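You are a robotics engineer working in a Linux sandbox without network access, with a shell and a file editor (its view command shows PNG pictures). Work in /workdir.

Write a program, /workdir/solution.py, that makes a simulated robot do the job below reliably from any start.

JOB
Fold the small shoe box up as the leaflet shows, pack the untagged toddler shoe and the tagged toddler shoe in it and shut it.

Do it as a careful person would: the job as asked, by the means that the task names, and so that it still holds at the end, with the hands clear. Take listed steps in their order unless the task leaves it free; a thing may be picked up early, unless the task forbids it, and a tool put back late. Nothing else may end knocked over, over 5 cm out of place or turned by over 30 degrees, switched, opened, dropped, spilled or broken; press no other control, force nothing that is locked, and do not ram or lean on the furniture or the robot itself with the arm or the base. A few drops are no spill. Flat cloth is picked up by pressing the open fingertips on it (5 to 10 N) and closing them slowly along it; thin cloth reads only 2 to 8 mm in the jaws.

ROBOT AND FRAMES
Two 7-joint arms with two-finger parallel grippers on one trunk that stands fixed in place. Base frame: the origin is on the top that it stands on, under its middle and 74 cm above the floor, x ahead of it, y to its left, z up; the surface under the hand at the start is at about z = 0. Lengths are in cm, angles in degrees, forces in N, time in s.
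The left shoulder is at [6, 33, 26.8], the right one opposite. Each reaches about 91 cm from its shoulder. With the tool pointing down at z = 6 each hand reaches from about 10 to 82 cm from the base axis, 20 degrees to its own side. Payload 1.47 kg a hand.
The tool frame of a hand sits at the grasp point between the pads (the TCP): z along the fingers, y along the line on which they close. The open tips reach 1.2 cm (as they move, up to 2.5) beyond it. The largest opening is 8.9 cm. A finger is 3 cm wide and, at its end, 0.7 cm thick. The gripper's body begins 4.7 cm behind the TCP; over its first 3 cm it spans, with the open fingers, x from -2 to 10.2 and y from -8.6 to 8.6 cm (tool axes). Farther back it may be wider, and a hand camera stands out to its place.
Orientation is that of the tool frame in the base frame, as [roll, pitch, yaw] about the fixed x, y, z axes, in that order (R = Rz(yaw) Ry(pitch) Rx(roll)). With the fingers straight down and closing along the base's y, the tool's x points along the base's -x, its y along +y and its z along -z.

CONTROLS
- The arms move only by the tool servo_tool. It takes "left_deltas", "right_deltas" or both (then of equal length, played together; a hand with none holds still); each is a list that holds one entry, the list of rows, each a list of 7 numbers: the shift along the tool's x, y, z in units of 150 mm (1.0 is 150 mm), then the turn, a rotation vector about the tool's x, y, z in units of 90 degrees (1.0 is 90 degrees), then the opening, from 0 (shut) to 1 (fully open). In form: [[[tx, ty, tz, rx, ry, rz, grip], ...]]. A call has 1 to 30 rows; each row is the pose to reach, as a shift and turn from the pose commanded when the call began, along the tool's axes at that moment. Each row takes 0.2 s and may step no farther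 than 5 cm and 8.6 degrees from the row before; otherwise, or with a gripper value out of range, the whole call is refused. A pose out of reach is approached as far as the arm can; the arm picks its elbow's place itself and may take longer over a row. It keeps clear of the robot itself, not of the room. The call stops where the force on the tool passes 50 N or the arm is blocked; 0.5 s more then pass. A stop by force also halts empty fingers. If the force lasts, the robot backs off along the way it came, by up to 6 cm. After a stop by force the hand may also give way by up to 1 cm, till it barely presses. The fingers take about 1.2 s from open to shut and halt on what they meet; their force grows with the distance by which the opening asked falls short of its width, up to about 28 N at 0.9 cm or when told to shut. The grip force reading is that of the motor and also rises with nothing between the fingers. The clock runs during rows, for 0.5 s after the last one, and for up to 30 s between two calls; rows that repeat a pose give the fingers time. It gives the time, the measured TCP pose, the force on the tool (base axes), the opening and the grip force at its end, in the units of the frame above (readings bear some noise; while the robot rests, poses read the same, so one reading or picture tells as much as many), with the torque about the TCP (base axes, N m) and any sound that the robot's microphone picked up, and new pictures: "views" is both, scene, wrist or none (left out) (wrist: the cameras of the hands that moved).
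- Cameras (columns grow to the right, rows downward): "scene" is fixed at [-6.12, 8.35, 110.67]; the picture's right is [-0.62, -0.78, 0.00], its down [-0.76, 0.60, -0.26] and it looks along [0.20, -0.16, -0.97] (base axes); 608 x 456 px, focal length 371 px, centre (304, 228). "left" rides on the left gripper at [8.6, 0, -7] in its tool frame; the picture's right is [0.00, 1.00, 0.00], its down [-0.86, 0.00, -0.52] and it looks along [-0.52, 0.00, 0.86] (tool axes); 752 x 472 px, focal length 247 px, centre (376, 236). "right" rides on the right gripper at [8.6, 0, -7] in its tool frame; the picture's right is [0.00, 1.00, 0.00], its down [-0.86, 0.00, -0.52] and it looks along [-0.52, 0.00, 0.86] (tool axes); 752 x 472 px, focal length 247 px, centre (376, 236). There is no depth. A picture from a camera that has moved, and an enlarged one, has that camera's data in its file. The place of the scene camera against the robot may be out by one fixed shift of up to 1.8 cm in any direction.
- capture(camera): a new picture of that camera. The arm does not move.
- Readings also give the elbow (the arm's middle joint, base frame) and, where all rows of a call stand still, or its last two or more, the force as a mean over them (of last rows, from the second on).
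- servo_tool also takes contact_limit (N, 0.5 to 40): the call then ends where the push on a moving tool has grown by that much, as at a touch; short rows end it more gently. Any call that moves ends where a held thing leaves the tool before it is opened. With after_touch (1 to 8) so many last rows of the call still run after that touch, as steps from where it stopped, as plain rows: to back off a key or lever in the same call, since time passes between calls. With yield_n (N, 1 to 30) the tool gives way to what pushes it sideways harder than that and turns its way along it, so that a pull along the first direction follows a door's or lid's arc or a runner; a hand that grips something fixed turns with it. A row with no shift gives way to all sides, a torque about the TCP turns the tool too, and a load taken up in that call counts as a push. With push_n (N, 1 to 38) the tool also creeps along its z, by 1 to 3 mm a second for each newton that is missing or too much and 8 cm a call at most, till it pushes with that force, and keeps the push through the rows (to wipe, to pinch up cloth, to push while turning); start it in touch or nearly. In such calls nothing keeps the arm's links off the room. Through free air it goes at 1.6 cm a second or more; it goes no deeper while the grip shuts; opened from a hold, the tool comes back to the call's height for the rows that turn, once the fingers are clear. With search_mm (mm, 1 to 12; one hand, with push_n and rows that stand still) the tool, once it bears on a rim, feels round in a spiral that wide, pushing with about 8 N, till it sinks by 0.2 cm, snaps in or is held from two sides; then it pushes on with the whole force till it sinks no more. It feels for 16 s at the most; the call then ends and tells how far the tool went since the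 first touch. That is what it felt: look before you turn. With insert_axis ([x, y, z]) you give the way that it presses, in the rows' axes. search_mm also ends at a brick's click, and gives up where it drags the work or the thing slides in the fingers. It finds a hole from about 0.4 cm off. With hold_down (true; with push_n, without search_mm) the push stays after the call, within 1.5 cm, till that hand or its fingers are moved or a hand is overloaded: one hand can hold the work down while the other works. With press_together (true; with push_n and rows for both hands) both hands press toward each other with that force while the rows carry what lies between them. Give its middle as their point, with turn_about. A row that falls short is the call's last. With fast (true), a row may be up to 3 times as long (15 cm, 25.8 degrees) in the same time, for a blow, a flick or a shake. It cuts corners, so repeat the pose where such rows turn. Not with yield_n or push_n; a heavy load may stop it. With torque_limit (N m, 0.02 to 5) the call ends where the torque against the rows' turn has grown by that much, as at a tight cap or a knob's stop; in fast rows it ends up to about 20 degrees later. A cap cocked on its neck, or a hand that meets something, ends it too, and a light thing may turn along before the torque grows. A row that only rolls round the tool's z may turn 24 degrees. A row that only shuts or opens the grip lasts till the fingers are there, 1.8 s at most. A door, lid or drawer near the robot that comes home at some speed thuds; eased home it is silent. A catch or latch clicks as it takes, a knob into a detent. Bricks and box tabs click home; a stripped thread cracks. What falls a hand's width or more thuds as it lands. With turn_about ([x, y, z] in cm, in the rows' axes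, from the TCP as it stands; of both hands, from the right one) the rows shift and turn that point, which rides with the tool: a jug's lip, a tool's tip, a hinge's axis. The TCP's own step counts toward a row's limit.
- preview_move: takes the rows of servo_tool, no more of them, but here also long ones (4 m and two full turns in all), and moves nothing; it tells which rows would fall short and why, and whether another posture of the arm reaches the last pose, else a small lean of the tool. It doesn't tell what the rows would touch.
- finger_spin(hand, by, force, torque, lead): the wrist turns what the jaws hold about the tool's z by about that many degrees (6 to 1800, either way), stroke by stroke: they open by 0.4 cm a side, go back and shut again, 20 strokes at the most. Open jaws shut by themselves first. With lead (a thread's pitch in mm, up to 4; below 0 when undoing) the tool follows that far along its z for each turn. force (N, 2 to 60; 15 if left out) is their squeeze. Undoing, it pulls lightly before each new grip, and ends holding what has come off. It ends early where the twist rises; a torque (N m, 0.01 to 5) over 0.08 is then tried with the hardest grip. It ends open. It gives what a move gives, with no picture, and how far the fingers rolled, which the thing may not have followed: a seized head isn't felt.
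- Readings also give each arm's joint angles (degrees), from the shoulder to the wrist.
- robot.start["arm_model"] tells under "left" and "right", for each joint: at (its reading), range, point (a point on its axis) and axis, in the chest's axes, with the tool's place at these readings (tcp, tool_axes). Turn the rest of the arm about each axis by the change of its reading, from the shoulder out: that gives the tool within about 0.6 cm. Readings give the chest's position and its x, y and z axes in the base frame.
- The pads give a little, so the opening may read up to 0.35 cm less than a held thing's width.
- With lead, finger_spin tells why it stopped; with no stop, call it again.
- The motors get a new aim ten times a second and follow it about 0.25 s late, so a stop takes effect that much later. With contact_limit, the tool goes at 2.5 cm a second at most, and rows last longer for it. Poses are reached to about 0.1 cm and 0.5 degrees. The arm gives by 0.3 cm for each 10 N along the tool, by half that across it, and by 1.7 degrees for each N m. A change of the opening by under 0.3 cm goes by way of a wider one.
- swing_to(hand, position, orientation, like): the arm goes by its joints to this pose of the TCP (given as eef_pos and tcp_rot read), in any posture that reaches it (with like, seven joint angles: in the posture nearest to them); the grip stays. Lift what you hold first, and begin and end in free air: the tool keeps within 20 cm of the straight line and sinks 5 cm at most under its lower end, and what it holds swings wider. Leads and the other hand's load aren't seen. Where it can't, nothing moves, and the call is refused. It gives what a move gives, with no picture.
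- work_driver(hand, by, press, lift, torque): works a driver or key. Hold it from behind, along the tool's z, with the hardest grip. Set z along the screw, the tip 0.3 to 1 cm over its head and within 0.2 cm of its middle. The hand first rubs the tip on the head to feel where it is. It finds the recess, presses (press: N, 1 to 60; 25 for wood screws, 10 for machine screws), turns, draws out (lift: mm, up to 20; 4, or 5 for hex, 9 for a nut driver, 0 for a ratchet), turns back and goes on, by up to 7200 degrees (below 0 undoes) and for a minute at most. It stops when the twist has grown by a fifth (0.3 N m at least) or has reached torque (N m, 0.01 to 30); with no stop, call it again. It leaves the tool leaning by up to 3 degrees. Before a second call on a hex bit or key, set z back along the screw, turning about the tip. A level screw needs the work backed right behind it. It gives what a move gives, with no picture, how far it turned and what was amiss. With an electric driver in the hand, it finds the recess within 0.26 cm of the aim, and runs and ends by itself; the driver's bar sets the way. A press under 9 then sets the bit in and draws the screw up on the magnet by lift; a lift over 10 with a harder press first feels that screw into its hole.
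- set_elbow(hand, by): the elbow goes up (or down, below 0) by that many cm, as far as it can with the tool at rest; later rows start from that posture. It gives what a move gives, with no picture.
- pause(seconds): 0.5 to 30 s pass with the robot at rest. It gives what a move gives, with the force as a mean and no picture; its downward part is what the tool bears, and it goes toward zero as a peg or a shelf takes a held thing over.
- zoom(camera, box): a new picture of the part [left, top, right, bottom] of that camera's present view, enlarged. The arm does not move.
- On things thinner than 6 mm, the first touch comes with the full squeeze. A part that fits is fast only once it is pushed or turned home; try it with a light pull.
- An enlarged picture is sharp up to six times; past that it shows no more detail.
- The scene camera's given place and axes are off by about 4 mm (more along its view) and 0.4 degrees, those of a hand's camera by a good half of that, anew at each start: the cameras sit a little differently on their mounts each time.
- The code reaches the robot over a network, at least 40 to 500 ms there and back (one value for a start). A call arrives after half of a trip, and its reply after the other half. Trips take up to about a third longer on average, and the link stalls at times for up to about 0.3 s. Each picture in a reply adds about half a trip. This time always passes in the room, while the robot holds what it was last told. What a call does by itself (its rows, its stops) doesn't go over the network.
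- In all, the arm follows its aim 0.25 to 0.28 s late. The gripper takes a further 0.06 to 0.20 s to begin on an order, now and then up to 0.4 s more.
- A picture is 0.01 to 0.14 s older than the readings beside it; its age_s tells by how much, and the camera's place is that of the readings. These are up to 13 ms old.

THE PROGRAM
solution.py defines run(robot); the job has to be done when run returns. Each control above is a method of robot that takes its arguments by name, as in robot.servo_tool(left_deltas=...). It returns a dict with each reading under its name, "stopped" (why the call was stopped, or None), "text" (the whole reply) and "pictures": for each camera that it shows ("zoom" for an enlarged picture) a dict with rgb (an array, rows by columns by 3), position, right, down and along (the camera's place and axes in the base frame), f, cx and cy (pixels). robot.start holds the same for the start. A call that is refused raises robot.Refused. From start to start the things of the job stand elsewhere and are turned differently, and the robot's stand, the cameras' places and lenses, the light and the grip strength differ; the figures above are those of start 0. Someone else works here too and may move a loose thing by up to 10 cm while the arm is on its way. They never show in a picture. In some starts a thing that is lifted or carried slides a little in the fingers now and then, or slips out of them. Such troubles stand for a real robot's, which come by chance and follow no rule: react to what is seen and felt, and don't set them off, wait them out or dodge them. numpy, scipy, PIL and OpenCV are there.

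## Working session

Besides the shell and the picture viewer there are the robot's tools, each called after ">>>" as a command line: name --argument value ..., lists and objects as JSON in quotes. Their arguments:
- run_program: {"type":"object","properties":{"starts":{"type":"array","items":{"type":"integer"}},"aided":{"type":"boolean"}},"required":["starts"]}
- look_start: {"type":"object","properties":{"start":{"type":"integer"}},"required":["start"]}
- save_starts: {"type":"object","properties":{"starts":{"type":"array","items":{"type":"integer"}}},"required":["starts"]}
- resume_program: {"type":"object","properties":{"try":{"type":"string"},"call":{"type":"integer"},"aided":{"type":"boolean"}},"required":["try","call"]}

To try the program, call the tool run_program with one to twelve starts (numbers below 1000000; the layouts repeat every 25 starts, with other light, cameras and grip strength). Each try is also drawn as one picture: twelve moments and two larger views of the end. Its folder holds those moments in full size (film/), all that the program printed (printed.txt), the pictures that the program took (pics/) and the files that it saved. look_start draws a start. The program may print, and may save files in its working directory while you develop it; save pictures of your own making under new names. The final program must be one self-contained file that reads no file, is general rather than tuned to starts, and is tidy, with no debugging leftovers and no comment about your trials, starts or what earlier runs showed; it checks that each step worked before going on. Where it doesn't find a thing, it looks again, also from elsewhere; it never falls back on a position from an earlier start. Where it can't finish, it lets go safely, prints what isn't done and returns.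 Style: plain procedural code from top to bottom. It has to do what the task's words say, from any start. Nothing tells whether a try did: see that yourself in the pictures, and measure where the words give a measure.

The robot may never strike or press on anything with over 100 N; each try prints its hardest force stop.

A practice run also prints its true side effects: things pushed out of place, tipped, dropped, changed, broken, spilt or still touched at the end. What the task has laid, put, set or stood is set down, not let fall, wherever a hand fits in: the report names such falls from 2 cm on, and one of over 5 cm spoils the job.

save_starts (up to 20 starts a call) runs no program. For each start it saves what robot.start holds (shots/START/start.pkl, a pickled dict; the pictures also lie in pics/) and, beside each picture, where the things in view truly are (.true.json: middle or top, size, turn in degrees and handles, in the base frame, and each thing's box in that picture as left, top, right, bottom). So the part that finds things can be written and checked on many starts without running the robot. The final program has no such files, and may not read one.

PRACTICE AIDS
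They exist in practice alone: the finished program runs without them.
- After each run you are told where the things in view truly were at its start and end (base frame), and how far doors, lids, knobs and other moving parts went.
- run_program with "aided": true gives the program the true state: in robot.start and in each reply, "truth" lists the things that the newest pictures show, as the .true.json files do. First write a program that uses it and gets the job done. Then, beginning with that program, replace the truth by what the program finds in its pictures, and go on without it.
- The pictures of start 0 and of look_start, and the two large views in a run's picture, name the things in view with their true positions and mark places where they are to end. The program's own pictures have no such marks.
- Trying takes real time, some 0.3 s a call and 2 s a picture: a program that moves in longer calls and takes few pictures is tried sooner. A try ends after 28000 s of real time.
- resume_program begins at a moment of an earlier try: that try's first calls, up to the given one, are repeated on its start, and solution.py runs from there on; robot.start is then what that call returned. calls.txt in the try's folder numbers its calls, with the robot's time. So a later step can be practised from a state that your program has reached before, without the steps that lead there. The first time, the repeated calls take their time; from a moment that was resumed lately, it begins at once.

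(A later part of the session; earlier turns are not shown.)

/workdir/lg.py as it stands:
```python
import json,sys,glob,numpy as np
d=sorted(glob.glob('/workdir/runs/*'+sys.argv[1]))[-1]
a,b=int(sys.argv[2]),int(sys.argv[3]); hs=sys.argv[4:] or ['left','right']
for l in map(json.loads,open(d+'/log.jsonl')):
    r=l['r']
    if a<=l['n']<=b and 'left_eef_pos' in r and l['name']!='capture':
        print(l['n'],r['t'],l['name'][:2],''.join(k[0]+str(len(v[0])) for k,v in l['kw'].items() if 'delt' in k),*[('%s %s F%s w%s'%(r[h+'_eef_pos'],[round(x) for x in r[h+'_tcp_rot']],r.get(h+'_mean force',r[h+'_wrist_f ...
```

>>> run_program --starts '[25,26,27,28,29,30,34,35,36,37]' --aided true

```text
start 25: the program ran to its end; ended at 124 s after 99 calls; force stops 0; side effects: none; picture: runs/061_start25/film.png
truly, at the start (base frame, cm): small shoe box middle [17.5, -9.6, 0.1], turned -92.0 degrees; untagged toddler shoe middle [7.9, 19.0, 2.6], turned 142.0 degrees; small shoe box inside top [17.9, -9.7, 0.2], turned -92.0 degrees; tagged toddler shoe middle [21.3, -38.2, 2.6], turned 142.0 degrees; small shoe box lid middle [35.2, -10.1, 0.1], turned to -0.0 degrees (shut 90.0, open 0.0); small shoe box left lid wing middle [35.5, -0.5, 0.1], turned to 0.0 degrees (shut 90.0, open 0.0); small shoe box tuck flap middle [43.6, -10.4, 0.1], turned to -0.0 degrees (shut 90.0, open 0.0); small shoe box back wall middle [26.4, -9.9, 0.1], turned to -0.0 degrees (shut 90.0, open 0.0); small shoe box left back ear middle [26.5, 0.5, 0.1], turned to 0.0 degrees (shut 90.0, open 0.0); small shoe box right lid wing middle [35.0, -19.8, 0.1], turned to 0.0 degrees (shut 90.0, open 0.0); small shoe box right back ear middle [25.9, -20.3, 0.1], turned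 to 0.0 degrees (shut 90.0, open 0.0); small shoe box left outer wall middle [17.8, 1.6, 0.1], turned to -0.0 degrees (shut 90.0, open 0.0); small shoe box left wall top middle [17.9, 5.1, 0.1], turned to 0.0 degrees (shut 90.0, open 0.0); heel light middle [15.5, -94.0, 0.9], turned -95.0 degrees; small shoe box left inner wall middle [18.0, 8.5, 0.1], turned to 0.0 degrees (shut 90.0, open 0.0); small shoe box right outer wall middle [17.2, -20.9, 0.1], turned to -0.0 degrees (shut 90.0, open 0.0)
truly, at the end (base frame, cm): small shoe box middle [17.5, -9.6, 0.1], turned -92.0 degrees; untagged toddler shoe middle [7.9, 19.0, 2.6], turned 142.0 degrees; small shoe box inside top [17.9, -9.7, 0.2], turned -92.0 degrees; tagged toddler shoe middle [21.3, -38.2, 2.6], turned 142.0 degrees; small shoe box left inner wall middle [18.0, 8.5, 0.1], turned to 0.0 degrees (shut 90.0, open 0.0); small shoe box left wall top middle [17.9, 5.1, 0.1], turned to 0.0 degrees (shut 90.0, open 0.0); small shoe box left outer wall middle [17.8, 1.6, 0.1], turned to -0.0 degrees (shut 90.0, open 0.0); small shoe box left front ear middle [9.0, 1.0, 0.1], turned to -0.0 degrees (shut 90.0, open 0.0); small shoe box left back ear middle [26.5, 0.5, 0.1], turned to 0.0 degrees (shut 90.0, open 0.0); small shoe box left lid wing middle [35.5, -0.5, 0.1], turned to 0.0 degrees (shut 90.0, open 0.0); small shoe box front wall middle [8.6, -9.4, 0.1], turned to 0.0 degrees (shut 90.0, open 0.0); small shoe box back wall middle [26.4, -9.9, 0.1], turned to -0.0 degrees (shut 90.0, open 0.0); small shoe box lid middle [35.2, -10.1, 0.1], turned to -0.0 degrees (shut 90.0, open 0.0); small shoe box right back ear middle [25.9, -20.3, 0.1], turned to 0.0 degrees (shut 90.0, open 0.0); small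 shoe box right lid wing middle [35.0, -19.8, 0.1], turned to 0.0 degrees (shut 90.0, open 0.0); small shoe box tuck flap middle [43.6, -10.4, 0.1], turned to -0.0 degrees (shut 90.0, open 0.0)
truly, parts that move: small shoe box lid turns from 90 (shut) to 0 (open) degrees: -0 at the start, -0 to -0 on the way, -0 at the end; small shoe box left lid wing turns from 90 (shut) to 0 (open) degrees: 0 at the start, 0 to 0 on the way, 0 at the end; small shoe box tuck flap turns from 90 (shut) to 0 (open) degrees: -0 at the start, -0 to -0 on the way, -0 at the end; small shoe box back wall turns from 90 (shut) to 0 (open) degrees: -0 at the start, -0 to -0 on the way, -0 at the end; small shoe box left back ear turns from 90 (shut) to 0 (open) degrees: 0 at the start, 0 to 0 on the way, 0 at the end; small shoe box right lid wing turns from 90 (shut) to 0 (open) degrees: 0 at the start, 0 to 0 on the way, 0 at the end; small shoe box right back ear turns from 90 (shut) to 0 (open) degrees: 0 at the start, 0 to 0 on the way, 0 at the end; small shoe box left outer wall turns from 90 (shut) to 0 (open) degrees: -0 at the start, -0 to -0 on the way, -0 at the end
Not done: the job stopped while moving a shoe aside (it found no way there; nothing moved).
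calls 85 pics 19 drags 0 cpu 15 ['20:it found no way there; nothing', '34:it found no way there; nothing', '42:it found no way there; nothing', '55:it found no way there; nothing', '70:it found no way there; nothing', '85:it found no way there; nothing']

start 26: the program ran to its end; ended at 1732 s after 731 calls; force stops 0; side effects: none; picture: runs/061_start26/film.png
truly, at the start (base frame, cm): small shoe box middle [24.3, 4.8, 0.1], turned 169.0 degrees; untagged toddler shoe middle [24.7, 33.3, 2.6], turned 138.0 degrees; small shoe box inside top [24.3, 4.5, 0.2], turned 169.0 degrees; tagged toddler shoe middle [25.0, -42.8, 2.6], turned -26.0 degrees; packed blue carton middle [54.7, 41.5, 11.0], turned -92.0 degrees; small shoe box left front ear middle [36.2, 11.5, 0.1], turned to -0.0 degrees (shut 90.0, open 0.0); box leaflet middle [48.7, -28.1, 13.3], turned -102.0 degrees; small shoe box left back ear middle [32.9, -5.7, 0.1], turned to 0.0 degrees (shut 90.0, open 0.0); small shoe box left lid wing middle [30.5, -14.5, 0.1], turned to 0.0 degrees (shut 90.0, open 0.0); small shoe box front wall middle [26.0, 13.5, 0.1], turned to 0.0 degrees (shut 90.0, open 0.0); small shoe box left wall top middle [38.8, 2.1, 0.1], turned to 0.0 degrees (shut 90.0, open 0.0); small shoe box left inner wall middle [42.1, 1.5, 0.1], turned to 0.0 degrees (shut 90.0, open 0.0); packed blue carton middle [54.5, 42.0, 3.7], turned -87.0 degrees; small shoe box left outer wall middle [35.4, 2.7, 0.1], turned to -0.0 degrees (shut 90.0, open 0.0); small shoe box back wall middle [22.7, -3.9, 0.1], turned to -0.0 degrees (shut 90.0, open 0.0); small shoe box lid middle [21.0, -12.5, 0.1], turned to -0.0 degrees (shut 90.0, open 0.0)
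truly, at the end (base frame, cm): small shoe box middle [31.5, 15.4, 0.1], turned 82.0 degrees; untagged toddler shoe middle [29.2, 15.8, 2.8], turned -11.0 degrees; small shoe box inside top [31.1, 15.5, 0.2], turned 82.0 degrees; tagged toddler shoe middle [34.0, 15.3, 2.8], turned 175.0 degrees; small shoe box tuck flap middle [26.1, 16.2, 19.2], turned to 61.0 degrees (shut 90.0, open 0.0); small shoe box right lid wing middle [27.7, 22.8, 12.4], turned to 99.9 degrees (shut 90.0, open 0.0); small shoe box right wall top middle [32.5, 23.2, 6.5], turned to 80.6 degrees (shut 90.0, open 0.0); small shoe box lid middle [24.5, 16.4, 12.0], turned to -1.1 degrees (shut 90.0, open 0.0); small shoe box left lid wing middle [25.9, 9.1, 12.4], turned to 96.5 degrees (shut 90.0, open 0.0); small shoe box front wall middle [37.1, 14.7, 3.3], turned to 90.0 degrees (shut 90.0, open 0.0); small shoe box left wall top middle [30.4, 7.6, 6.5], turned to 86.4 degrees (shut 90.0, open 0.0); small shoe box right inner wall middle [32.5, 23.0, 3.4], turned to 99.7 degrees (shut 90.0, open 0.0); small shoe box right outer wall middle [32.5, 23.5, 3.3], turned to 89.7 degrees (shut 90.0, open 0.0); small shoe box left front ear middle [33.6, 7.2, 3.1], turned to 89.5 degrees (shut 90.0, open 0.0); small shoe box left inner wall middle [30.5, 7.9, 3.4], turned to 92.9 degrees (shut 90.0, open 0.0); small shoe box left outer wall middle [30.4, 7.4, 3.3], turned to 89.6 degrees (shut 90.0, open 0.0)
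truly, parts that move: small shoe box left front ear turns from 90 (shut) to 0 (open) degrees: -0 at the start, -29.2 to 168.2 on the way, 89.5 at the end; small shoe box left back ear turns from 90 (shut) to 0 (open) degrees: 0 at the start, 0 to 161.4 on the way, 89.5 at the end; small shoe box left lid wing turns from 90 (shut) to 0 (open) degrees: 0 at the start, -0.1 to 166.7 on the way, 96.5 at the end; small shoe box front wall turns from 90 (shut) to 0 (open) degrees: 0 at the start, 0 to 154 on the way, 90 at the end; small shoe box left wall top turns from 90 (shut) to 0 (open) degrees: 0 at the start, -2.4 to 87 on the way, 86.4 at the end; small shoe box left inner wall turns from 90 (shut) to 0 (open) degrees: 0 at the start, 0 to 154.9 on the way, 92.9 at the end; small shoe box left outer wall turns from 90 (shut) to 0 (open) degrees: -0 at the start, -0.1 to 90.4 on the way, 89.6 at the end; small shoe box back wall turns from 90 (shut) to 0 (open) degrees: -0 at the start, -0.2 to 91.9 on the way, 83.9 at the end
Not done: the job stopped while shutting the lid (no room to work on the box).
calls 731 pics 119 drags 6 cpu 385 ['37:the right hand was held up: st', '721:no room to work on the box', '723:no room to work on the box', '725:no room to work on the box', '727:no room to work on the box', '729:no room to work on the box', '731:no room to work on the box']

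start 27: the program ran to its end; ended at 1272 s after 692 calls; force stops 0; side effects: none; picture: runs/061_start27/film.png
truly, at the start (base frame, cm): small shoe box middle [11.8, 17.9, 0.1], turned -84.0 degrees; untagged toddler shoe middle [17.0, 42.8, 2.6], turned -82.0 degrees; small shoe box inside top [12.2, 17.9, 0.2], turned -84.0 degrees; tagged toddler shoe middle [25.3, -12.8, 2.6], turned 45.0 degrees; box leaflet middle [51.0, -10.7, 13.3], turned -90.0 degrees; small shoe box right lid wing middle [30.6, 10.2, 0.1], turned to 0.0 degrees (shut 90.0, open 0.0); small shoe box tuck flap middle [37.8, 20.8, 0.1], turned to -0.0 degrees (shut 90.0, open 0.0); small shoe box lid middle [29.4, 19.8, 0.1], turned to -0.0 degrees (shut 90.0, open 0.0); small shoe box left inner wall middle [9.8, 35.9, 0.1], turned to 0.0 degrees (shut 90.0, open 0.0); small shoe box right back ear middle [21.6, 8.5, 0.1], turned to 0.0 degrees (shut 90.0, open 0.0); small shoe box left wall top middle [10.2, 32.5, 0.1], turned to 0.0 degrees (shut 90.0, open 0.0); small shoe box back wall middle [20.7, 18.9, 0.1], turned to -0.0 degrees (shut 90.0, open 0.0); small shoe box left outer wall middle [10.6, 29.1, 0.1], turned to -0.0 degrees (shut 90.0, open 0.0); small shoe box left lid wing middle [28.4, 29.4, 0.1], turned to 0.0 degrees (shut 90.0, open 0.0); small shoe box right inner wall middle [13.8, -0.1, 0.1], turned to 0.0 degrees (shut 90.0, open 0.0); small shoe box right wall top middle [13.4, 3.3, 0.1], turned to 0.0 degrees (shut 90.0, open 0.0)
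truly, at the end (base frame, cm): small shoe box middle [29.0, 24.6, 0.1], turned 115.0 degrees; untagged toddler shoe middle [17.4, 62.4, 2.6], turned -82.0 degrees; small shoe box inside top [28.6, 24.4, 0.2], turned 115.0 degrees; tagged toddler shoe middle [25.3, -12.8, 2.6], turned 45.0 degrees; small shoe box left inner wall middle [35.3, 11.0, 3.3], turned to 88.9 degrees (shut 90.0, open 0.0); small shoe box left back ear middle [26.5, 14.9, 4.0], turned to 92.9 degrees (shut 90.0, open 0.0); small shoe box left lid wing middle [19.9, 12.6, 9.9], turned to 95.7 degrees (shut 90.0, open 0.0); small shoe box front wall middle [34.3, 27.1, 3.3], turned to 86.2 degrees (shut 90.0, open 0.0); small shoe box right front ear middle [28.7, 33.2, 3.3], turned to 88.4 degrees (shut 90.0, open 0.0); small shoe box left front ear middle [35.3, 19.0, 3.3], turned to 90.7 degrees (shut 90.0, open 0.0); small shoe box right inner wall middle [23.0, 37.3, 7.4], turned to 39.8 degrees (shut 90.0, open 0.0); small shoe box left outer wall middle [33.7, 14.4, 0.1], turned to 0.2 degrees (shut 90.0, open 0.0); small shoe box left wall top middle [35.2, 11.2, 0.1], turned to 0.9 degrees (shut 90.0, open 0.0); small shoe box right wall top middle [23.3, 36.7, 4.2], turned to 4.0 degrees (shut 90.0, open 0.0); small shoe box right outer wall middle [24.5, 34.2, 2.1], turned to 37.5 degrees (shut 90.0, open 0.0); small shoe box right back ear middle [20.0, 28.9, 4.0], turned to 92.6 degrees (shut 90.0, open 0.0)
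truly, parts that move: small shoe box right lid wing turns from 90 (shut) to 0 (open) degrees: 0 at the start, 0 to 168.8 on the way, 89.8 at the end; small shoe box tuck flap turns from 90 (shut) to 0 (open) degrees: -0 at the start, -0 to 132.9 on the way, 70.1 at the end; small shoe box lid turns from 90 (shut) to 0 (open) degrees: -0 at the start, -1.8 to 4.2 on the way, 0 at the end; small shoe box left inner wall turns from 90 (shut) to 0 (open) degrees: 0 at the start, 0 to 156.3 on the way, 88.9 at the end; small shoe box right back ear turns from 90 (shut) to 0 (open) degrees: 0 at the start, 0 to 162.7 on the way, 92.6 at the end; small shoe box left wall top turns from 90 (shut) to 0 (open) degrees: 0 at the start, -0.1 to 12.8 on the way, 0.9 at the end; small shoe box back wall turns from 90 (shut) to 0 (open) degrees: -0 at the start, -0.2 to 91.9 on the way, 41.1 at the end; small shoe box left outer wall turns from 90 (shut) to 0 (open) degrees: -0 at the start, -0.1 to 0.8 on the way, 0.2 at the end
Not done: the job stopped while folding the crease ('outer', 1) (the finger slid off the back ear).
calls 692 pics 116 drags 14 cpu 107 ['558:the finger slid off the back e', '584:the finger slid off the back e', '610:the finger slid off the back e', '637:the finger slid off the back e', '663:the finger slid off the back e', '689:the finger slid off the back e']

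start 28: the program ran to its end; ended at 1475 s after 665 calls; force stops 1, the hardest at 59 N; side effects: none; picture: runs/061_start28/film.png
truly, at the start (base frame, cm): small shoe box middle [1.4, 16.4, 0.1], turned -82.0 degrees; untagged toddler shoe middle [28.9, 31.4, 2.6], turned 81.0 degrees; small shoe box inside top [1.8, 16.5, 0.2], turned -82.0 degrees; tagged toddler shoe middle [18.9, -9.1, 2.6], turned 171.0 degrees; packed blue carton middle [49.7, 56.5, 11.0], turned -92.0 degrees; packed blue carton middle [49.5, 57.0, 3.7], turned -87.0 degrees; box leaflet middle [44.4, -17.2, 13.3], turned -95.0 degrees; small shoe box tuck flap middle [27.3, 20.1, 0.1], turned to -0.0 degrees (shut 90.0, open 0.0); small shoe box right lid wing middle [20.3, 9.3, 0.1], turned to 0.0 degrees (shut 90.0, open 0.0); small shoe box left lid wing middle [17.7, 28.5, 0.1], turned to 0.0 degrees (shut 90.0, open 0.0); small shoe box lid middle [18.9, 18.9, 0.1], turned to -0.0 degrees (shut 90.0, open 0.0); small shoe box right back ear middle [11.5, 7.4, 0.1], turned to 0.0 degrees (shut 90.0, open 0.0); small shoe box left back ear middle [8.6, 27.9, 0.1], turned to 0.0 degrees (shut 90.0, open 0.0); small shoe box back wall middle [10.2, 17.7, 0.1], turned to -0.0 degrees (shut 90.0, open 0.0)
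truly, at the end (base frame, cm): small shoe box middle [33.8, 35.6, 0.1], turned 135.0 degrees; untagged toddler shoe middle [30.4, 59.1, 2.6], turned 68.0 degrees; small shoe box inside top [33.5, 35.3, 0.2], turned 135.0 degrees; tagged toddler shoe middle [19.3, -16.9, 2.6], turned 176.0 degrees; small shoe box right inner wall middle [25.5, 44.1, 8.0], turned to 58.0 degrees (shut 90.0, open 0.0); small shoe box left inner wall middle [44.4, 24.9, 3.3], turned to 87.5 degrees (shut 90.0, open 0.0); small shoe box left back ear middle [34.7, 25.7, 4.0], turned to 94.0 degrees (shut 90.0, open 0.0); small shoe box front wall middle [38.0, 39.7, 3.3], turned to 86.4 degrees (shut 90.0, open 0.0); small shoe box right front ear middle [30.8, 43.4, 3.3], turned to 92.1 degrees (shut 90.0, open 0.0); small shoe box left lid wing middle [29.4, 21.4, 10.0], turned to 95.5 degrees (shut 90.0, open 0.0); small shoe box left front ear middle [41.7, 32.4, 3.3], turned to 90.9 degrees (shut 90.0, open 0.0); small shoe box right wall top middle [24.9, 44.6, 4.9], turned to 4.6 degrees (shut 90.0, open 0.0); small shoe box left outer wall middle [41.8, 27.5, 0.1], turned to 0.4 degrees (shut 90.0, open 0.0); small shoe box left wall top middle [44.2, 25.1, 0.2], turned to 0.9 degrees (shut 90.0, open 0.0); small shoe box right outer wall middle [26.6, 42.9, 2.4], turned to 45.4 degrees (shut 90.0, open 0.0); small shoe box right back ear middle [24.0, 36.6, 4.0], turned to 94.5 degrees (shut 90.0, open 0.0)
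truly, parts that move: small shoe box tuck flap turns from 90 (shut) to 0 (open) degrees: -0 at the start, -0.2 to 126.2 on the way, 59.2 at the end; small shoe box right lid wing turns from 90 (shut) to 0 (open) degrees: 0 at the start, 0 to 167.3 on the way, 90.4 at the end; small shoe box left lid wing turns from 90 (shut) to 0 (open) degrees: 0 at the start, -0.1 to 165.1 on the way, 95.5 at the end; small shoe box lid turns from 90 (shut) to 0 (open) degrees: -0 at the start, -3.1 to 0.3 on the way, -0 at the end; small shoe box right back ear turns from 90 (shut) to 0 (open) degrees: 0 at the start, 0 to 163.9 on the way, 94.5 at the end; small shoe box left back ear turns from 90 (shut) to 0 (open) degrees: 0 at the start, 0 to 162.1 on the way, 94 at the end; small shoe box back wall turns from 90 (shut) to 0 (open) degrees: -0 at the start, -0.3 to 91.8 on the way, 42.3 at the end; small shoe box left outer wall turns from 90 (shut) to 0 (open) degrees: -0 at the start, -0.1 to 1.6 on the way, 0.4 at the end
Not done: the job stopped while folding the crease ('outer', 1) (the finger slid off the back ear).
calls 665 pics 104 drags 10 cpu 104 ['482:the left hand was held up: sto', '547:the left hand was held up: sto', '575:the finger slid off the back e', '604:the finger slid off the back e', '633:the finger slid off the back e', '662:the finger slid off the back e']

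start 29: the program ran to its end; ended at 1326 s after 682 calls; force stops 1, the hardest at 53 N; side effects: none; picture: runs/061_start29/film.png
truly, at the start (base frame, cm): small shoe box middle [17.0, 13.8, 0.1], turned -93.0 degrees; untagged toddler shoe middle [25.7, 32.3, 2.7], turned 121.0 degrees; small shoe box inside top [17.4, 13.8, 0.2], turned -93.0 degrees; tagged toddler shoe middle [19.0, -21.1, 2.6], turned 3.0 degrees; packed blue carton middle [54.7, 51.5, 11.0], turned -92.0 degrees; box leaflet middle [47.1, -22.3, 13.3], turned -82.0 degrees; small shoe box tuck flap middle [43.1, 12.3, 0.1], turned to -0.0 degrees (shut 90.0, open 0.0); small shoe box right lid wing middle [34.2, 3.2, 0.1], turned to 0.0 degrees (shut 90.0, open 0.0); small shoe box lid middle [34.7, 12.8, 0.1], turned to -0.0 degrees (shut 90.0, open 0.0); packed blue carton middle [54.5, 52.0, 3.7], turned -87.0 degrees; small shoe box right back ear middle [25.1, 3.0, 0.1], turned to 0.0 degrees (shut 90.0, open 0.0); small shoe box left inner wall middle [18.1, 31.9, 0.1], turned to 0.0 degrees (shut 90.0, open 0.0); small shoe box left lid wing middle [35.3, 22.4, 0.1], turned to 0.0 degrees (shut 90.0, open 0.0); small shoe box back wall middle [25.9, 13.3, 0.1], turned to 0.0 degrees (shut 90.0, open 0.0); small shoe box left wall top middle [17.9, 28.5, 0.1], turned to 0.0 degrees (shut 90.0, open 0.0); small shoe box left back ear middle [26.3, 23.7, 0.1], turned to 0.0 degrees (shut 90.0, open 0.0)
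truly, at the end (base frame, cm): small shoe box middle [33.5, 22.6, 0.1], turned 99.0 degrees; untagged toddler shoe middle [16.8, 57.1, 2.6], turned 131.0 degrees; small shoe box inside top [33.1, 22.5, 0.2], turned 99.0 degrees; tagged toddler shoe middle [26.9, -15.9, 2.6], turned -7.0 degrees; small shoe box right inner wall middle [31.8, 33.6, 8.6], turned to 50.2 degrees (shut 90.0, open 0.0); small shoe box left inner wall middle [35.7, 7.8, 3.3], turned to 88.3 degrees (shut 90.0, open 0.0); small shoe box left back ear middle [28.4, 14.0, 4.0], turned to 91.9 degrees (shut 90.0, open 0.0); small shoe box left lid wing middle [21.6, 13.7, 10.0], turned to 95.4 degrees (shut 90.0, open 0.0); small shoe box front wall middle [39.3, 23.5, 3.3], turned to 86.5 degrees (shut 90.0, open 0.0); small shoe box right front ear middle [35.6, 30.8, 3.3], turned to 90.8 degrees (shut 90.0, open 0.0); small shoe box left front ear middle [37.9, 15.4, 3.3], turned to 90.4 degrees (shut 90.0, open 0.0); small shoe box right wall top middle [31.7, 34.6, 5.4], turned to 7.6 degrees (shut 90.0, open 0.0); small shoe box left outer wall middle [35.1, 11.4, 0.1], turned to 0.3 degrees (shut 90.0, open 0.0); small shoe box left wall top middle [35.6, 8.0, 0.1], turned to 0.9 degrees (shut 90.0, open 0.0); small shoe box right outer wall middle [32.0, 32.5, 2.7], turned to 52.7 degrees (shut 90.0, open 0.0); small shoe box right back ear middle [26.2, 29.2, 4.0], turned to 95.0 degrees (shut 90.0, open 0.0)
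truly, parts that move: small shoe box tuck flap turns from 90 (shut) to 0 (open) degrees: -0 at the start, -0 to 128.8 on the way, 60.6 at the end; small shoe box right lid wing turns from 90 (shut) to 0 (open) degrees: 0 at the start, 0 to 166.9 on the way, 97.8 at the end; small shoe box lid turns from 90 (shut) to 0 (open) degrees: -0 at the start, -2.8 to 0.2 on the way, -0.2 at the end; small shoe box right back ear turns from 90 (shut) to 0 (open) degrees: 0 at the start, 0 to 165.7 on the way, 95 at the end; small shoe box left inner wall turns from 90 (shut) to 0 (open) degrees: 0 at the start, 0 to 156 on the way, 88.3 at the end; small shoe box left lid wing turns from 90 (shut) to 0 (open) degrees: 0 at the start, -0.1 to 165.8 on the way, 95.4 at the end; small shoe box back wall turns from 90 (shut) to 0 (open) degrees: 0 at the start, -0.2 to 91.9 on the way, 42.4 at the end; small shoe box left wall top turns from 90 (shut) to 0 (open) degrees: 0 at the start, -0.2 to 13.5 on the way, 0.9 at the end
Not done: the job stopped while folding the crease ('outer', 1) (the finger slid off the back ear).
calls 682 pics 107 drags 9 cpu 109 ['534:the left hand was held up: sto', '575:the finger slid off the back e', '601:the finger slid off the back e', '627:the finger slid off the back e', '653:the finger slid off the back e', '679:the finger slid off the back e']

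start 30: the program ran to its end; ended at 1410 s after 733 calls; force stops 1, the hardest at 67 N; side effects: none; picture: runs/061_start30/film.png
truly, at the start (base frame, cm): small shoe box middle [2.5, 16.7, 0.1], turned -93.0 degrees; untagged toddler shoe middle [15.8, 46.5, 2.6], turned -124.0 degrees; tagged toddler shoe middle [21.3, -10.4, 2.6], turned -58.0 degrees; box leaflet middle [46.5, -10.1, 13.3], turned -89.0 degrees; small shoe box tuck flap middle [28.6, 15.2, 0.1], turned to -0.0 degrees (shut 90.0, open 0.0); small shoe box right lid wing middle [19.7, 6.0, 0.1], turned to 0.0 degrees (shut 90.0, open 0.0); small shoe box lid middle [20.2, 15.7, 0.1], turned to -0.0 degrees (shut 90.0, open 0.0); small shoe box left inner wall middle [3.5, 34.8, 0.1], turned to 0.0 degrees (shut 90.0, open 0.0)
truly, at the end (base frame, cm): small shoe box middle [27.0, 22.9, 0.1], turned 114.0 degrees; untagged toddler shoe middle [22.2, 63.7, 2.6], turned -103.0 degrees; small shoe box inside top [26.6, 22.7, 0.2], turned 114.0 degrees; tagged toddler shoe middle [21.3, -10.4, 2.6], turned -58.0 degrees; small shoe box left inner wall middle [33.0, 9.2, 3.3], turned to 88.2 degrees (shut 90.0, open 0.0); small shoe box left back ear middle [24.3, 13.4, 4.0], turned to 93.6 degrees (shut 90.0, open 0.0); small shoe box right inner wall middle [22.2, 33.9, 8.1], turned to 57.6 degrees (shut 90.0, open 0.0); small shoe box left lid wing middle [17.9, 11.2, 10.0], turned to 95.1 degrees (shut 90.0, open 0.0); small shoe box front wall middle [32.5, 25.3, 3.3], turned to 85.7 degrees (shut 90.0, open 0.0); small shoe box right front ear middle [27.0, 31.4, 3.3], turned to 90.4 degrees (shut 90.0, open 0.0); small shoe box left front ear middle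 [33.3, 17.1, 3.3], turned to 90.4 degrees (shut 90.0, open 0.0); small shoe box left outer wall middle [31.5, 12.5, 0.1], turned to 0.2 degrees (shut 90.0, open 0.0); small shoe box left wall top middle [32.9, 9.4, 0.1], turned to 0.9 degrees (shut 90.0, open 0.0); small shoe box right wall top middle [21.9, 34.6, 4.9], turned to 2.4 degrees (shut 90.0, open 0.0); small shoe box right outer wall middle [22.9, 32.4, 2.4], turned to 45.6 degrees (shut 90.0, open 0.0); small shoe box right back ear middle [18.2, 27.4, 4.0], turned to 93.9 degrees (shut 90.0, open 0.0)
truly, parts that move: small shoe box tuck flap turns from 90 (shut) to 0 (open) degrees: -0 at the start, -0 to 132.6 on the way, 62.2 at the end; small shoe box right lid wing turns from 90 (shut) to 0 (open) degrees: 0 at the start, 0 to 166.9 on the way, 131.1 at the end; small shoe box lid turns from 90 (shut) to 0 (open) degrees: -0 at the start, -2.9 to 1.3 on the way, -0 at the end; small shoe box left inner wall turns from 90 (shut) to 0 (open) degrees: 0 at the start, 0 to 155.1 on the way, 88.2 at the end; small shoe box left lid wing turns from 90 (shut) to 0 (open) degrees: 0 at the start, -0.1 to 165.2 on the way, 95.1 at the end; small shoe box left back ear turns from 90 (shut) to 0 (open) degrees: 0 at the start, 0 to 162.4 on the way, 93.6 at the end; small shoe box back wall turns from 90 (shut) to 0 (open) degrees: -0 at the start, -0.2 to 91.9 on the way, 42.1 at the end; small shoe box left outer wall turns from 90 (shut) to 0 (open) degrees: -0 at the start, -0.1 to 1.2 on the way, 0.2 at the end
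Not done: the job stopped while folding the crease ('outer', 1) (the finger slid off the back ear).
calls 733 pics 122 drags 15 cpu 115 ['467:the left hand was held up: sto', '602:the left hand was held up: sto', '629:the finger slid off the back e', '655:the finger slid off the back e', '682:the finger slid off the back e', '704:the finger slid off the back e', '730:the finger slid off the back e']

start 34: the program ran to its end; ended at 1119 s after 591 calls; force stops 0; side effects: none; picture: runs/061_start34/film.png
truly, at the start (base frame, cm): small shoe box middle [12.6, 12.9, 0.1], turned -89.0 degrees; untagged toddler shoe middle [26.2, 28.0, 2.6], turned 92.0 degrees; tagged toddler shoe middle [28.1, -21.2, 2.6], turned -153.0 degrees; packed blue carton middle [54.7, 51.5, 11.0], turned -92.0 degrees; packed blue carton middle [54.5, 52.0, 3.7], turned -87.0 degrees; small shoe box right lid wing middle [30.5, 3.6, 0.1], turned to 0.0 degrees (shut 90.0, open 0.0); small shoe box tuck flap middle [38.7, 13.4, 0.1], turned to -0.0 degrees (shut 90.0, open 0.0); small shoe box lid middle [30.3, 13.3, 0.1], turned to 0.0 degrees (shut 90.0, open 0.0); small shoe box right back ear middle [21.5, 2.7, 0.1], turned to 0.0 degrees (shut 90.0, open 0.0); small shoe box back wall middle [21.5, 13.1, 0.1], turned to -0.0 degrees (shut 90.0, open 0.0); small shoe box left lid wing middle [30.2, 22.9, 0.1], turned to 0.0 degrees (shut 90.0, open 0.0); box leaflet middle [48.2, -26.3, 13.3], turned -99.0 degrees; small shoe box right outer wall middle [12.8, 1.6, 0.1], turned to -0.0 degrees (shut 90.0, open 0.0); small shoe box left back ear middle [21.1, 23.5, 0.1], turned to -0.0 degrees (shut 90.0, open 0.0); small shoe box right inner wall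 middle [12.9, -5.2, 0.1], turned to 0.0 degrees (shut 90.0, open 0.0); small shoe box left inner wall middle [12.2, 31.0, 0.1], turned to 0.0 degrees (shut 90.0, open 0.0)
truly, at the end (base frame, cm): small shoe box middle [36.1, 15.4, 0.1], turned 96.0 degrees; untagged toddler shoe middle [35.5, 54.0, 2.6], turned 94.0 degrees; small shoe box inside top [35.7, 15.3, 0.2], turned 96.0 degrees; tagged toddler shoe middle [28.1, -21.2, 2.6], turned -153.0 degrees; small shoe box front wall middle [42.0, 16.0, 3.3], turned to 85.8 degrees (shut 90.0, open 0.0); small shoe box right front ear middle [38.6, 23.5, 3.3], turned to 91.0 degrees (shut 90.0, open 0.0); small shoe box left lid wing middle [23.8, 7.0, 10.0], turned to 94.8 degrees (shut 90.0, open 0.0); small shoe box left inner wall middle [37.7, 0.5, 3.3], turned to 87.7 degrees (shut 90.0, open 0.0); small shoe box left back ear middle [30.7, 7.0, 4.0], turned to 92.8 degrees (shut 90.0, open 0.0); small shoe box right inner wall middle [34.6, 29.2, 7.5], turned to 39.4 degrees (shut 90.0, open 0.0); small shoe box left front ear middle [40.3, 8.0, 3.3], turned to 91.3 degrees (shut 90.0, open 0.0); small shoe box right wall top middle [34.7, 28.6, 4.2], turned to 5.2 degrees (shut 90.0, open 0.0); small shoe box right outer wall middle [35.0, 26.0, 2.1], turned to 37.6 degrees (shut 90.0, open 0.0); small shoe box left outer wall middle [37.3, 4.1, 0.1], turned to 0.2 degrees (shut 90.0, open 0.0); small shoe box left wall top middle [37.7, 0.7, 0.1], turned to 1.0 degrees (shut 90.0, open 0.0); small shoe box right back ear middle [29.0, 22.3, 4.0], turned to 93.7 degrees (shut 90.0, open 0.0)
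truly, parts that move: small shoe box right lid wing turns from 90 (shut) to 0 (open) degrees: 0 at the start, 0 to 166.1 on the way, 89.8 at the end; small shoe box tuck flap turns from 90 (shut) to 0 (open) degrees: -0 at the start, -0 to 131.3 on the way, 68.1 at the end; small shoe box lid turns from 90 (shut) to 0 (open) degrees: 0 at the start, -1.6 to 0.4 on the way, 0.1 at the end; small shoe box right back ear turns from 90 (shut) to 0 (open) degrees: 0 at the start, 0 to 163.8 on the way, 93.7 at the end; small shoe box back wall turns from 90 (shut) to 0 (open) degrees: -0 at the start, -0.3 to 91.8 on the way, 42 at the end; small shoe box left lid wing turns from 90 (shut) to 0 (open) degrees: 0 at the start, -0.1 to 165.4 on the way, 94.8 at the end; small shoe box right outer wall turns from 90 (shut) to 0 (open) degrees: -0 at the start, -0.1 to 77.5 on the way, 37.6 at the end; small shoe box left back ear turns from 90 (shut) to 0 (open) degrees: -0 at the start, -0.2 to 161.5 on the way, 92.8 at the end
Not done: the job stopped while folding the crease ('outer', 1) (the finger slid off the back ear).
calls 591 pics 97 drags 8 cpu 101 ['480:the finger slid off the back e', '499:the finger slid off the back e', '521:the finger slid off the back e', '544:the finger slid off the back e', '566:the finger slid off the back e', '588:the finger slid off the back e']

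start 35: the program ran to its end; ended at 965 s after 520 calls; force stops 0; side effects: baby box right side is still touched; baby box right inner is still touched; picture: runs/061_start35/film.png
truly, at the start (base frame, cm): small shoe box middle [17.3, 7.3, 0.1], turned -100.0 degrees; untagged toddler shoe middle [35.4, 30.7, 2.6], turned 63.0 degrees; small shoe box inside top [17.7, 7.3, 0.2], turned -100.0 degrees; tagged toddler shoe middle [19.4, -31.1, 2.6], turned 52.0 degrees; box leaflet middle [48.7, -33.7, 13.3], turned -96.0 degrees; packed blue carton middle [54.7, 41.5, 11.0], turned -92.0 degrees; small shoe box right lid wing middle [33.1, -5.3, 0.1], turned to 0.0 degrees (shut 90.0, open 0.0); small shoe box tuck flap middle [43.0, 2.8, 0.1], turned to -0.0 degrees (shut 90.0, open 0.0); small shoe box left lid wing middle [36.5, 13.7, 0.1], turned to 0.0 degrees (shut 90.0, open 0.0); small shoe box left back ear middle [27.7, 16.0, 0.1], turned to 0.0 degrees (shut 90.0, open 0.0); small shoe box lid middle [34.7, 4.3, 0.1], turned to -0.0 degrees (shut 90.0, open 0.0); small shoe box left inner wall middle [20.5, 25.2, 0.1], turned to 0.0 degrees (shut 90.0, open 0.0); packed blue carton middle [54.5, 42.0, 3.7], turned -87.0 degrees; small shoe box left wall top middle [19.9, 21.9, 0.1], turned to 0.0 degrees (shut 90.0, open 0.0); small shoe box right back ear middle [24.1, -4.4, 0.1], turned to 0.0 degrees (shut 90.0, open 0.0); small shoe box left outer wall middle [19.3, 18.5, 0.1], turned to -0.0 degrees (shut 90.0, open 0.0)
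truly, at the end (base frame, cm): small shoe box middle [28.2, -15.6, 43.2], turned 156.0 degrees; untagged toddler shoe middle [32.7, 50.4, 2.6], turned 48.0 degrees; tagged toddler shoe middle [27.6, -29.7, 2.6], turned 49.0 degrees; small shoe box right front ear middle [22.2, -13.3, 49.9], turned to 89.5 degrees (shut 90.0, open 0.0); small shoe box right outer wall middle [20.5, -14.9, 47.1], turned to 89.8 degrees (shut 90.0, open 0.0); small shoe box right wall top middle [20.0, -17.6, 49.1], turned to 40.2 degrees (shut 90.0, open 0.0); small shoe box right back ear middle [19.1, -16.9, 44.3], turned to 89.5 degrees (shut 90.0, open 0.0); small shoe box front wall middle [30.3, -15.0, 49.8], turned to 81.1 degrees (shut 90.0, open 0.0); small shoe box right lid wing middle [17.6, -24.1, 48.9], turned to 86.7 degrees (shut 90.0, open 0.0); small shoe box back wall middle [25.0, -21.1, 40.3], turned to 80.9 degrees (shut 90.0, open 0.0); small shoe box lid middle [23.2, -28.1, 45.2], turned to 9.1 degrees (shut 90.0, open 0.0); small shoe box left front ear middle [36.2, -19.6, 46.1], turned to 88.7 degrees (shut 90.0, open 0.0); small shoe box tuck flap middle [23.0, -32.4, 51.3], turned to 60.3 degrees (shut 90.0, open 0.0); small shoe box left lid wing middle [30.4, -29.8, 45.4], turned to 94.9 degrees (shut 90.0, open 0.0); small shoe box left outer wall middle [38.3, -19.6, 40.1], turned to -10.7 degrees (shut 90.0, open 0.0); small shoe box left inner wall middle [44.1, -22.4, 38.7], turned to 28.6 degrees (shut 90.0, open 0.0)
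truly, parts that move: small shoe box right lid wing turns from 90 (shut) to 0 (open) degrees: 0 at the start, 0 to 166.6 on the way, 86.7 at the end; small shoe box tuck flap turns from 90 (shut) to 0 (open) degrees: -0 at the start, -0 to 129.4 on the way, 60.3 at the end; small shoe box left lid wing turns from 90 (shut) to 0 (open) degrees: 0 at the start, -0.1 to 166.5 on the way, 94.9 at the end; small shoe box left back ear turns from 90 (shut) to 0 (open) degrees: 0 at the start, 0 to 163.6 on the way, 92.9 at the end; small shoe box lid turns from 90 (shut) to 0 (open) degrees: -0 at the start, -3 to 9.3 on the way, 9.1 at the end; small shoe box left inner wall turns from 90 (shut) to 0 (open) degrees: 0 at the start, 0 to 155.4 on the way, 28.6 at the end; small shoe box left wall top turns from 90 (shut) to 0 (open) degrees: 0 at the start, 0 to 13.8 on the way, 1.1 at the end; small shoe box right back ear turns from 90 (shut) to 0 (open) degrees: 0 at the start, 0 to 162.3 on the way, 89.5 at the end
Not done: the job stopped while folding the crease ('outer', 1) (the box cannot be made out).
calls 520 pics 82 drags 6 cpu 110 []

start 36: the program ran to its end; ended at 1304 s after 691 calls; force stops 1, the hardest at 54 N; side effects: none; picture: runs/061_start36/film.png
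truly, at the start (base frame, cm): small shoe box middle [12.5, 13.7, 0.1], turned -78.0 degrees; untagged toddler shoe middle [17.1, 48.4, 2.6], turned 135.0 degrees; tagged toddler shoe middle [20.4, -16.4, 2.6], turned -92.0 degrees; box leaflet middle [46.9, -15.8, 13.3], turned -85.0 degrees; small shoe box right lid wing middle [31.9, 7.9, 0.1], turned to 0.0 degrees (shut 90.0, open 0.0); small shoe box tuck flap middle [38.1, 19.1, 0.1], turned to -0.0 degrees (shut 90.0, open 0.0); small shoe box right back ear middle [23.2, 5.3, 0.1], turned to 0.0 degrees (shut 90.0, open 0.0); small shoe box lid middle [29.8, 17.3, 0.1], turned to -0.0 degrees (shut 90.0, open 0.0); small shoe box back wall middle [21.2, 15.5, 0.1], turned to -0.0 degrees (shut 90.0, open 0.0); small shoe box right inner wall middle [16.2, -4.0, 0.1], turned to 0.0 degrees (shut 90.0, open 0.0); small shoe box right outer wall middle [14.8, 2.6, 0.1], turned to -0.0 degrees (shut 90.0, open 0.0); small shoe box left lid wing middle [28.0, 26.8, 0.1], turned to 0.0 degrees (shut 90.0, open 0.0); small shoe box left back ear middle [19.0, 25.6, 0.1], turned to 0.0 degrees (shut 90.0, open 0.0)
truly, at the end (base frame, cm): small shoe box middle [39.3, 34.3, 0.1], turned 106.0 degrees; untagged toddler shoe middle [13.8, 62.9, 2.6], turned 113.0 degrees; small shoe box inside top [38.9, 34.2, 0.2], turned 106.0 degrees; tagged toddler shoe middle [20.4, -16.4, 2.6], turned -92.0 degrees; small shoe box left inner wall middle [43.4, 19.9, 3.3], turned to 87.6 degrees (shut 90.0, open 0.0); small shoe box right inner wall middle [36.1, 45.7, 8.2], turned to 54.1 degrees (shut 90.0, open 0.0); small shoe box left back ear middle [35.2, 25.2, 4.0], turned to 93.2 degrees (shut 90.0, open 0.0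); small shoe box front wall middle [44.9, 35.9, 3.3], turned to 87.2 degrees (shut 90.0, open 0.0); small shoe box right front ear middle [40.4, 42.8, 3.3], turned to 89.2 degrees (shut 90.0, open 0.0); small shoe box left front ear middle [44.6, 27.7, 3.3], turned to 90.5 degrees (shut 90.0, open 0.0); small shoe box left lid wing middle [28.2, 23.9, 9.6], turned to 94.8 degrees (shut 90.0, open 0.0); small shoe box left outer wall middle [42.4, 23.5, 0.1], turned to 0.3 degrees (shut 90.0, open 0.0); small shoe box left wall top middle [43.3, 20.2, 0.1], turned to 0.9 degrees (shut 90.0, open 0.0); small shoe box right wall top middle [35.9, 46.4, 5.0], turned to 4.5 degrees (shut 90.0, open 0.0); small shoe box right outer wall middle [36.5, 44.2, 2.5], turned to 47.6 degrees (shut 90.0, open 0.0); small shoe box right back ear middle [31.0, 40.2, 4.0], turned to 88.7 degrees (shut 90.0, open 0.0)
truly, parts that move: small shoe box right lid wing turns from 90 (shut) to 0 (open) degrees: 0 at the start, 0 to 167 on the way, 97 at the end; small shoe box tuck flap turns from 90 (shut) to 0 (open) degrees: -0 at the start, -0 to 132.3 on the way, 62.3 at the end; small shoe box right back ear turns from 90 (shut) to 0 (open) degrees: 0 at the start, 0 to 163.3 on the way, 88.7 at the end; small shoe box lid turns from 90 (shut) to 0 (open) degrees: -0 at the start, -5.9 to 0.1 on the way, -0 at the end; small shoe box back wall turns from 90 (shut) to 0 (open) degrees: -0 at the start, -0.2 to 91.9 on the way, 39.3 at the end; small shoe box right inner wall turns from 90 (shut) to 0 (open) degrees: 0 at the start, 0 to 152.3 on the way, 54.1 at the end; small shoe box right outer wall turns from 90 (shut) to 0 (open) degrees: -0 at the start, -0.1 to 91.6 on the way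, 47.6 at the end; small shoe box left lid wing turns from 90 (shut) to 0 (open) degrees: 0 at the start, -0.1 to 164.8 on the way, 94.8 at the end
Not done: the job stopped while folding the crease ('outer', 1) (the finger slid off the back ear).
calls 691 pics 106 drags 10 cpu 77 ['516:the left hand was held up: sto', '573:the finger slid off the back e', '601:the finger slid off the back e', '629:the finger slid off the back e', '659:the finger slid off the back e', '688:the finger slid off the back e']

start 37: the program ran to its end; ended at 1326 s after 737 calls; force stops 0; side effects: none; picture: runs/061_start37/film.png
truly, at the start (base frame, cm): small shoe box middle [17.4, -12.6, 0.1], turned -71.0 degrees; small shoe box inside top [17.8, -12.5, 0.2], turned -71.0 degrees; tagged toddler shoe middle [21.6, -37.0, 2.6], turned 128.0 degrees; small shoe box tuck flap middle [42.1, -4.2, 0.1], turned to -0.0 degrees (shut 90.0, open 0.0); small shoe box lid middle [34.1, -6.9, 0.1], turned to -0.0 degrees (shut 90.0, open 0.0); small shoe box left lid wing middle [31.1, 2.3, 0.1], turned to 0.0 degrees (shut 90.0, open 0.0); small shoe box right lid wing middle [37.4, -16.0, 0.1], turned to 0.0 degrees (shut 90.0, open 0.0); small shoe box back wall middle [25.8, -9.8, 0.1], turned to -0.0 degrees (shut 90.0, open 0.0); small shoe box left back ear middle [22.3, 0.0, 0.1], turned to 0.0 degrees (shut 90.0, open 0.0); small shoe box right back ear middle [29.0, -19.6, 0.1], turned to 0.0 degrees (shut 90.0, open 0.0); packed blue carton middle [54.7, 31.5, 11.0], turned -92.0 degrees; heel light middle [15.5, -94.0, 0.9], turned -95.0 degrees; packed blue carton middle [54.5, 32.0, 3.7], turned -87.0 degrees; small shoe box left outer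 wall middle [13.7, -2.0, 0.1], turned to -0.0 degrees (shut 90.0, open 0.0); cell lid middle [22.5, -94.0, 0.5], turned -90.0 degrees; shank middle [5.5, -99.0, 0.5], turned -98.0 degrees
truly, at the end (base frame, cm): small shoe box middle [35.9, 8.8, 0.1], turned 112.0 degrees; untagged toddler shoe middle [32.1, 39.2, 2.6], turned -108.0 degrees; small shoe box inside top [35.5, 8.6, 0.2], turned 112.0 degrees; tagged toddler shoe middle [25.7, -55.1, 2.6], turned 122.0 degrees; small shoe box left inner wall middle [41.4, -5.0, 3.3], turned to 88.4 degrees (shut 90.0, open 0.0); small shoe box left back ear middle [32.9, -0.7, 4.0], turned to 93.8 degrees (shut 90.0, open 0.0); small shoe box left lid wing middle [26.4, -2.6, 10.0], turned to 95.9 degrees (shut 90.0, open 0.0); small shoe box front wall middle [41.4, 11.0, 3.2], turned to 84.9 degrees (shut 90.0, open 0.0); small shoe box right front ear middle [36.2, 17.3, 3.4], turned to 91.1 degrees (shut 90.0, open 0.0); small shoe box right inner wall middle [31.0, 21.1, 7.3], turned to 56.1 degrees (shut 90.0, open 0.0); small shoe box left front ear middle [42.0, 2.8, 3.4], turned to 92.0 degrees (shut 90.0, open 0.0); small shoe box left outer wall middle [40.1, -1.7, 0.1], turned to 0.3 degrees (shut 90.0, open 0.0); small shoe box left wall top middle [41.3, -4.9, 0.1], turned to 4.0 degrees (shut 90.0, open 0.0); small shoe box right wall top middle [30.9, 21.2, 4.0], turned to 4.3 degrees (shut 90.0, open 0.0); small shoe box right outer wall middle [31.9, 18.7, 2.0], turned to 36.0 degrees (shut 90.0, open 0.0); small shoe box right back ear middle [27.2, 13.6, 4.0], turned to 92.8 degrees (shut 90.0, open 0.0)
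truly, parts that move: small shoe box tuck flap turns from 90 (shut) to 0 (open) degrees: -0 at the start, -0 to 128.5 on the way, 59.8 at the end; small shoe box lid turns from 90 (shut) to 0 (open) degrees: -0 at the start, -2.7 to 3.3 on the way, 0 at the end; small shoe box left lid wing turns from 90 (shut) to 0 (open) degrees: 0 at the start, -0.1 to 166.9 on the way, 95.9 at the end; small shoe box right lid wing turns from 90 (shut) to 0 (open) degrees: 0 at the start, 0 to 165.3 on the way, 94.5 at the end; small shoe box back wall turns from 90 (shut) to 0 (open) degrees: -0 at the start, -0.6 to 91.9 on the way, 42.4 at the end; small shoe box left back ear turns from 90 (shut) to 0 (open) degrees: 0 at the start, 0 to 162.9 on the way, 93.8 at the end; small shoe box right back ear turns from 90 (shut) to 0 (open) degrees: 0 at the start, 0 to 162.9 on the way, 92.8 at the end; small shoe box left outer wall turns from 90 (shut) to 0 (open) degrees: -0 at the start, -0.1 to 1.3 on the way, 0.3 at the end
Not done: the job stopped while folding the crease ('outer', 1) (the finger slid off the back ear).
calls 737 pics 114 drags 7 cpu 120 ['243:no free way for the left arm', '264:no free way for the left arm', '632:the finger slid off the back e', '657:the finger slid off the back e', '683:the finger slid off the back e', '709:the finger slid off the back e', '734:the finger slid off the back e']
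```

```bash
cd /workdir; for s in 27 34; do echo "--- $s"; tail -32 runs/061_start$s/log.txt | cut -c1-190 | head -16; done; cat lb.py
```

```text
--- 27
520 t989   hover l -0.1,0.1,-0.0 err(0.1,0.1,-0.1) r139 w2 d0.07
528 t1008 look 28.1,24.3,114.9 err(0.1,0.1,-0.0) r273 w8 d0.06 w-=91/90
531 t1013 arranged m2.1 [('l', 0), ('r', 0)] cpu6
537 t1021   hover l 0.0,0.0,0.1 err(0.1,0.1,0.0) r125 w4 d0.08
546 t1033   hover r 0.2,-0.0,0.1 err(-0.0,0.0,-0.2) r140 w2 d0.06
558 t1058 AGAIN the finger slid off the back ear make_fold>roll_wall>raise_back
563 t1064 look 28.3,24.3,115.0 err(0.1,0.0,0.1) r261 w17 d0.05 back=42/42 i+=41/40 w-=97/96
563 t1064 arranged m2.3 [('l', 0), ('r', 0)] cpu0
567 t1069   hover l 0.0,0.1,0.2 err(0.1,0.1,0.2) r85 w4 d0.09
573 t1077   hover r 0.1,-0.0,-0.1 err(0.1,0.1,0.1) r82 w21 d0.11
584 t1099 AGAIN the finger slid off the back ear make_fold>roll_wall>raise_back
589 t1105 look 28.5,24.5,114.9 err(0.2,0.1,0.1) r253 w20 d0.05
589 t1105 arranged m2.4 [('l', 0), ('r', 0)] cpu0
593 t1111   hover l -0.0,0.1,0.3 err(0.2,0.1,0.3) r88 w6 d0.09
599 t1119   hover r 0.1,-0.0,0.2 err(0.0,-0.0,0.1) r82 w22 d0.11
610 t1141 AGAIN the finger slid off the back ear make_fold>roll_wall>raise_back
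--- 34
442 t855   hover r 0.3,0.1,0.3 err(0.3,-0.1,0.3) r95 w7 d0.15
450 t876 look 34.4,14.8,92.8 err(0.1,-0.0,-0.1) r292 w16 d0.09 i+=37/39
453 t881 arranged m2.7 [('l', 0), ('r', 0)] cpu4
459 t889   hover l -0.0,0.1,0.4 err(0.1,0.0,0.1) r117 w2 d0.09
468 t902   hover r 0.0,-0.0,0.0 err(0.1,-0.0,0.2) r125 w2 d0.08
480 t928 AGAIN the finger slid off the back ear make_fold>roll_wall>raise_back
485 t934 look 34.5,14.8,92.8 err(0.1,-0.1,0.1) r273 w10 d0.05 back=40/40 i+=41/39
485 t934 arranged m2.7 [('l', 0), ('r', 0)] cpu0
489 t940   hover l 0.0,0.1,0.3 err(0.1,-0.1,0.3) r92 w0 d0.09
495 t949   hover r -0.0,0.0,0.0 err(0.1,-0.0,0.4) r82 w2 d0.11
499 t961 AGAIN the finger slid off the back ear make_fold>roll_wall>raise_back
504 t967 look 35.8,15.3,95.8 err(0.1,-0.0,0.1) r257 w14 d0.05 tuck=76/68
504 t967 arranged m2.1 [('l', 0), ('r', 0)] cpu0
508 t973   hover l -0.0,0.1,0.2 err(0.1,-0.0,0.2) r89 w1 d0.09
514 t982   hover r -0.0,-0.0,0.2 err(0.1,-0.1,0.2) r79 w12 d0.12
521 t998 AGAIN the finger slid off the back ear make_fold>roll_wall>raise_back
# like lg.py, but fingertip and force in the box frame (place given by the last look)
import json,sys,glob,re,numpy as np
from scipy.spatial.transform import Rotation as Rot
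np.set_printoptions(precision=1,suppress=True)
d=sorted(glob.glob('/workdir/runs/*'+sys.argv[1]))[-1]
a,b=int(sys.argv[2]),int(sys.argv[3]); hs=sys.argv[4:] or ['left','right']
for l in open(d+'/log.txt'):
    w=l.split()
    if int(w[0])<=a and w[2]=='look': P=np.array(w[3].split(','),float)
B=Rot.from_euler('z',P[2],degrees=True).as_matrix()
def f(v,n=1): return ','.join('%.*f'%(n,x) for x in v)
for l in map(json.loads,open(d+'/log.jsonl')):
    r=l['r']
    if a<=l['n']<=b and 'left_eef_pos' in r and l['name']!='capture':
        o=[]
        for h in hs:
            R=Rot.from_euler('xyz',r[h+'_tcp_rot'],degrees=True).as_matrix(); w=r[h+'_width']
            p=(r[h+'_eef_pos']+R[:,2]*(-3.2+np.sqrt(5.7**2-(w/2-.85)**2))-P*(1,1,0))@B
            o.append('%s(%s) F(%s) w%.1f'%(h[0],f(p),f(np.array(r.get(h+'_mean force',r[h+'_wrist_force']))@B,0),w))
        print(l['n'],l['name'][:2],''.join(k[0]+str(len(v[0])) for k,v in l['kw'].items() if 'delt' in k),*o,(r['stopped'] or '')[:40],r.get('heard') or '')
```

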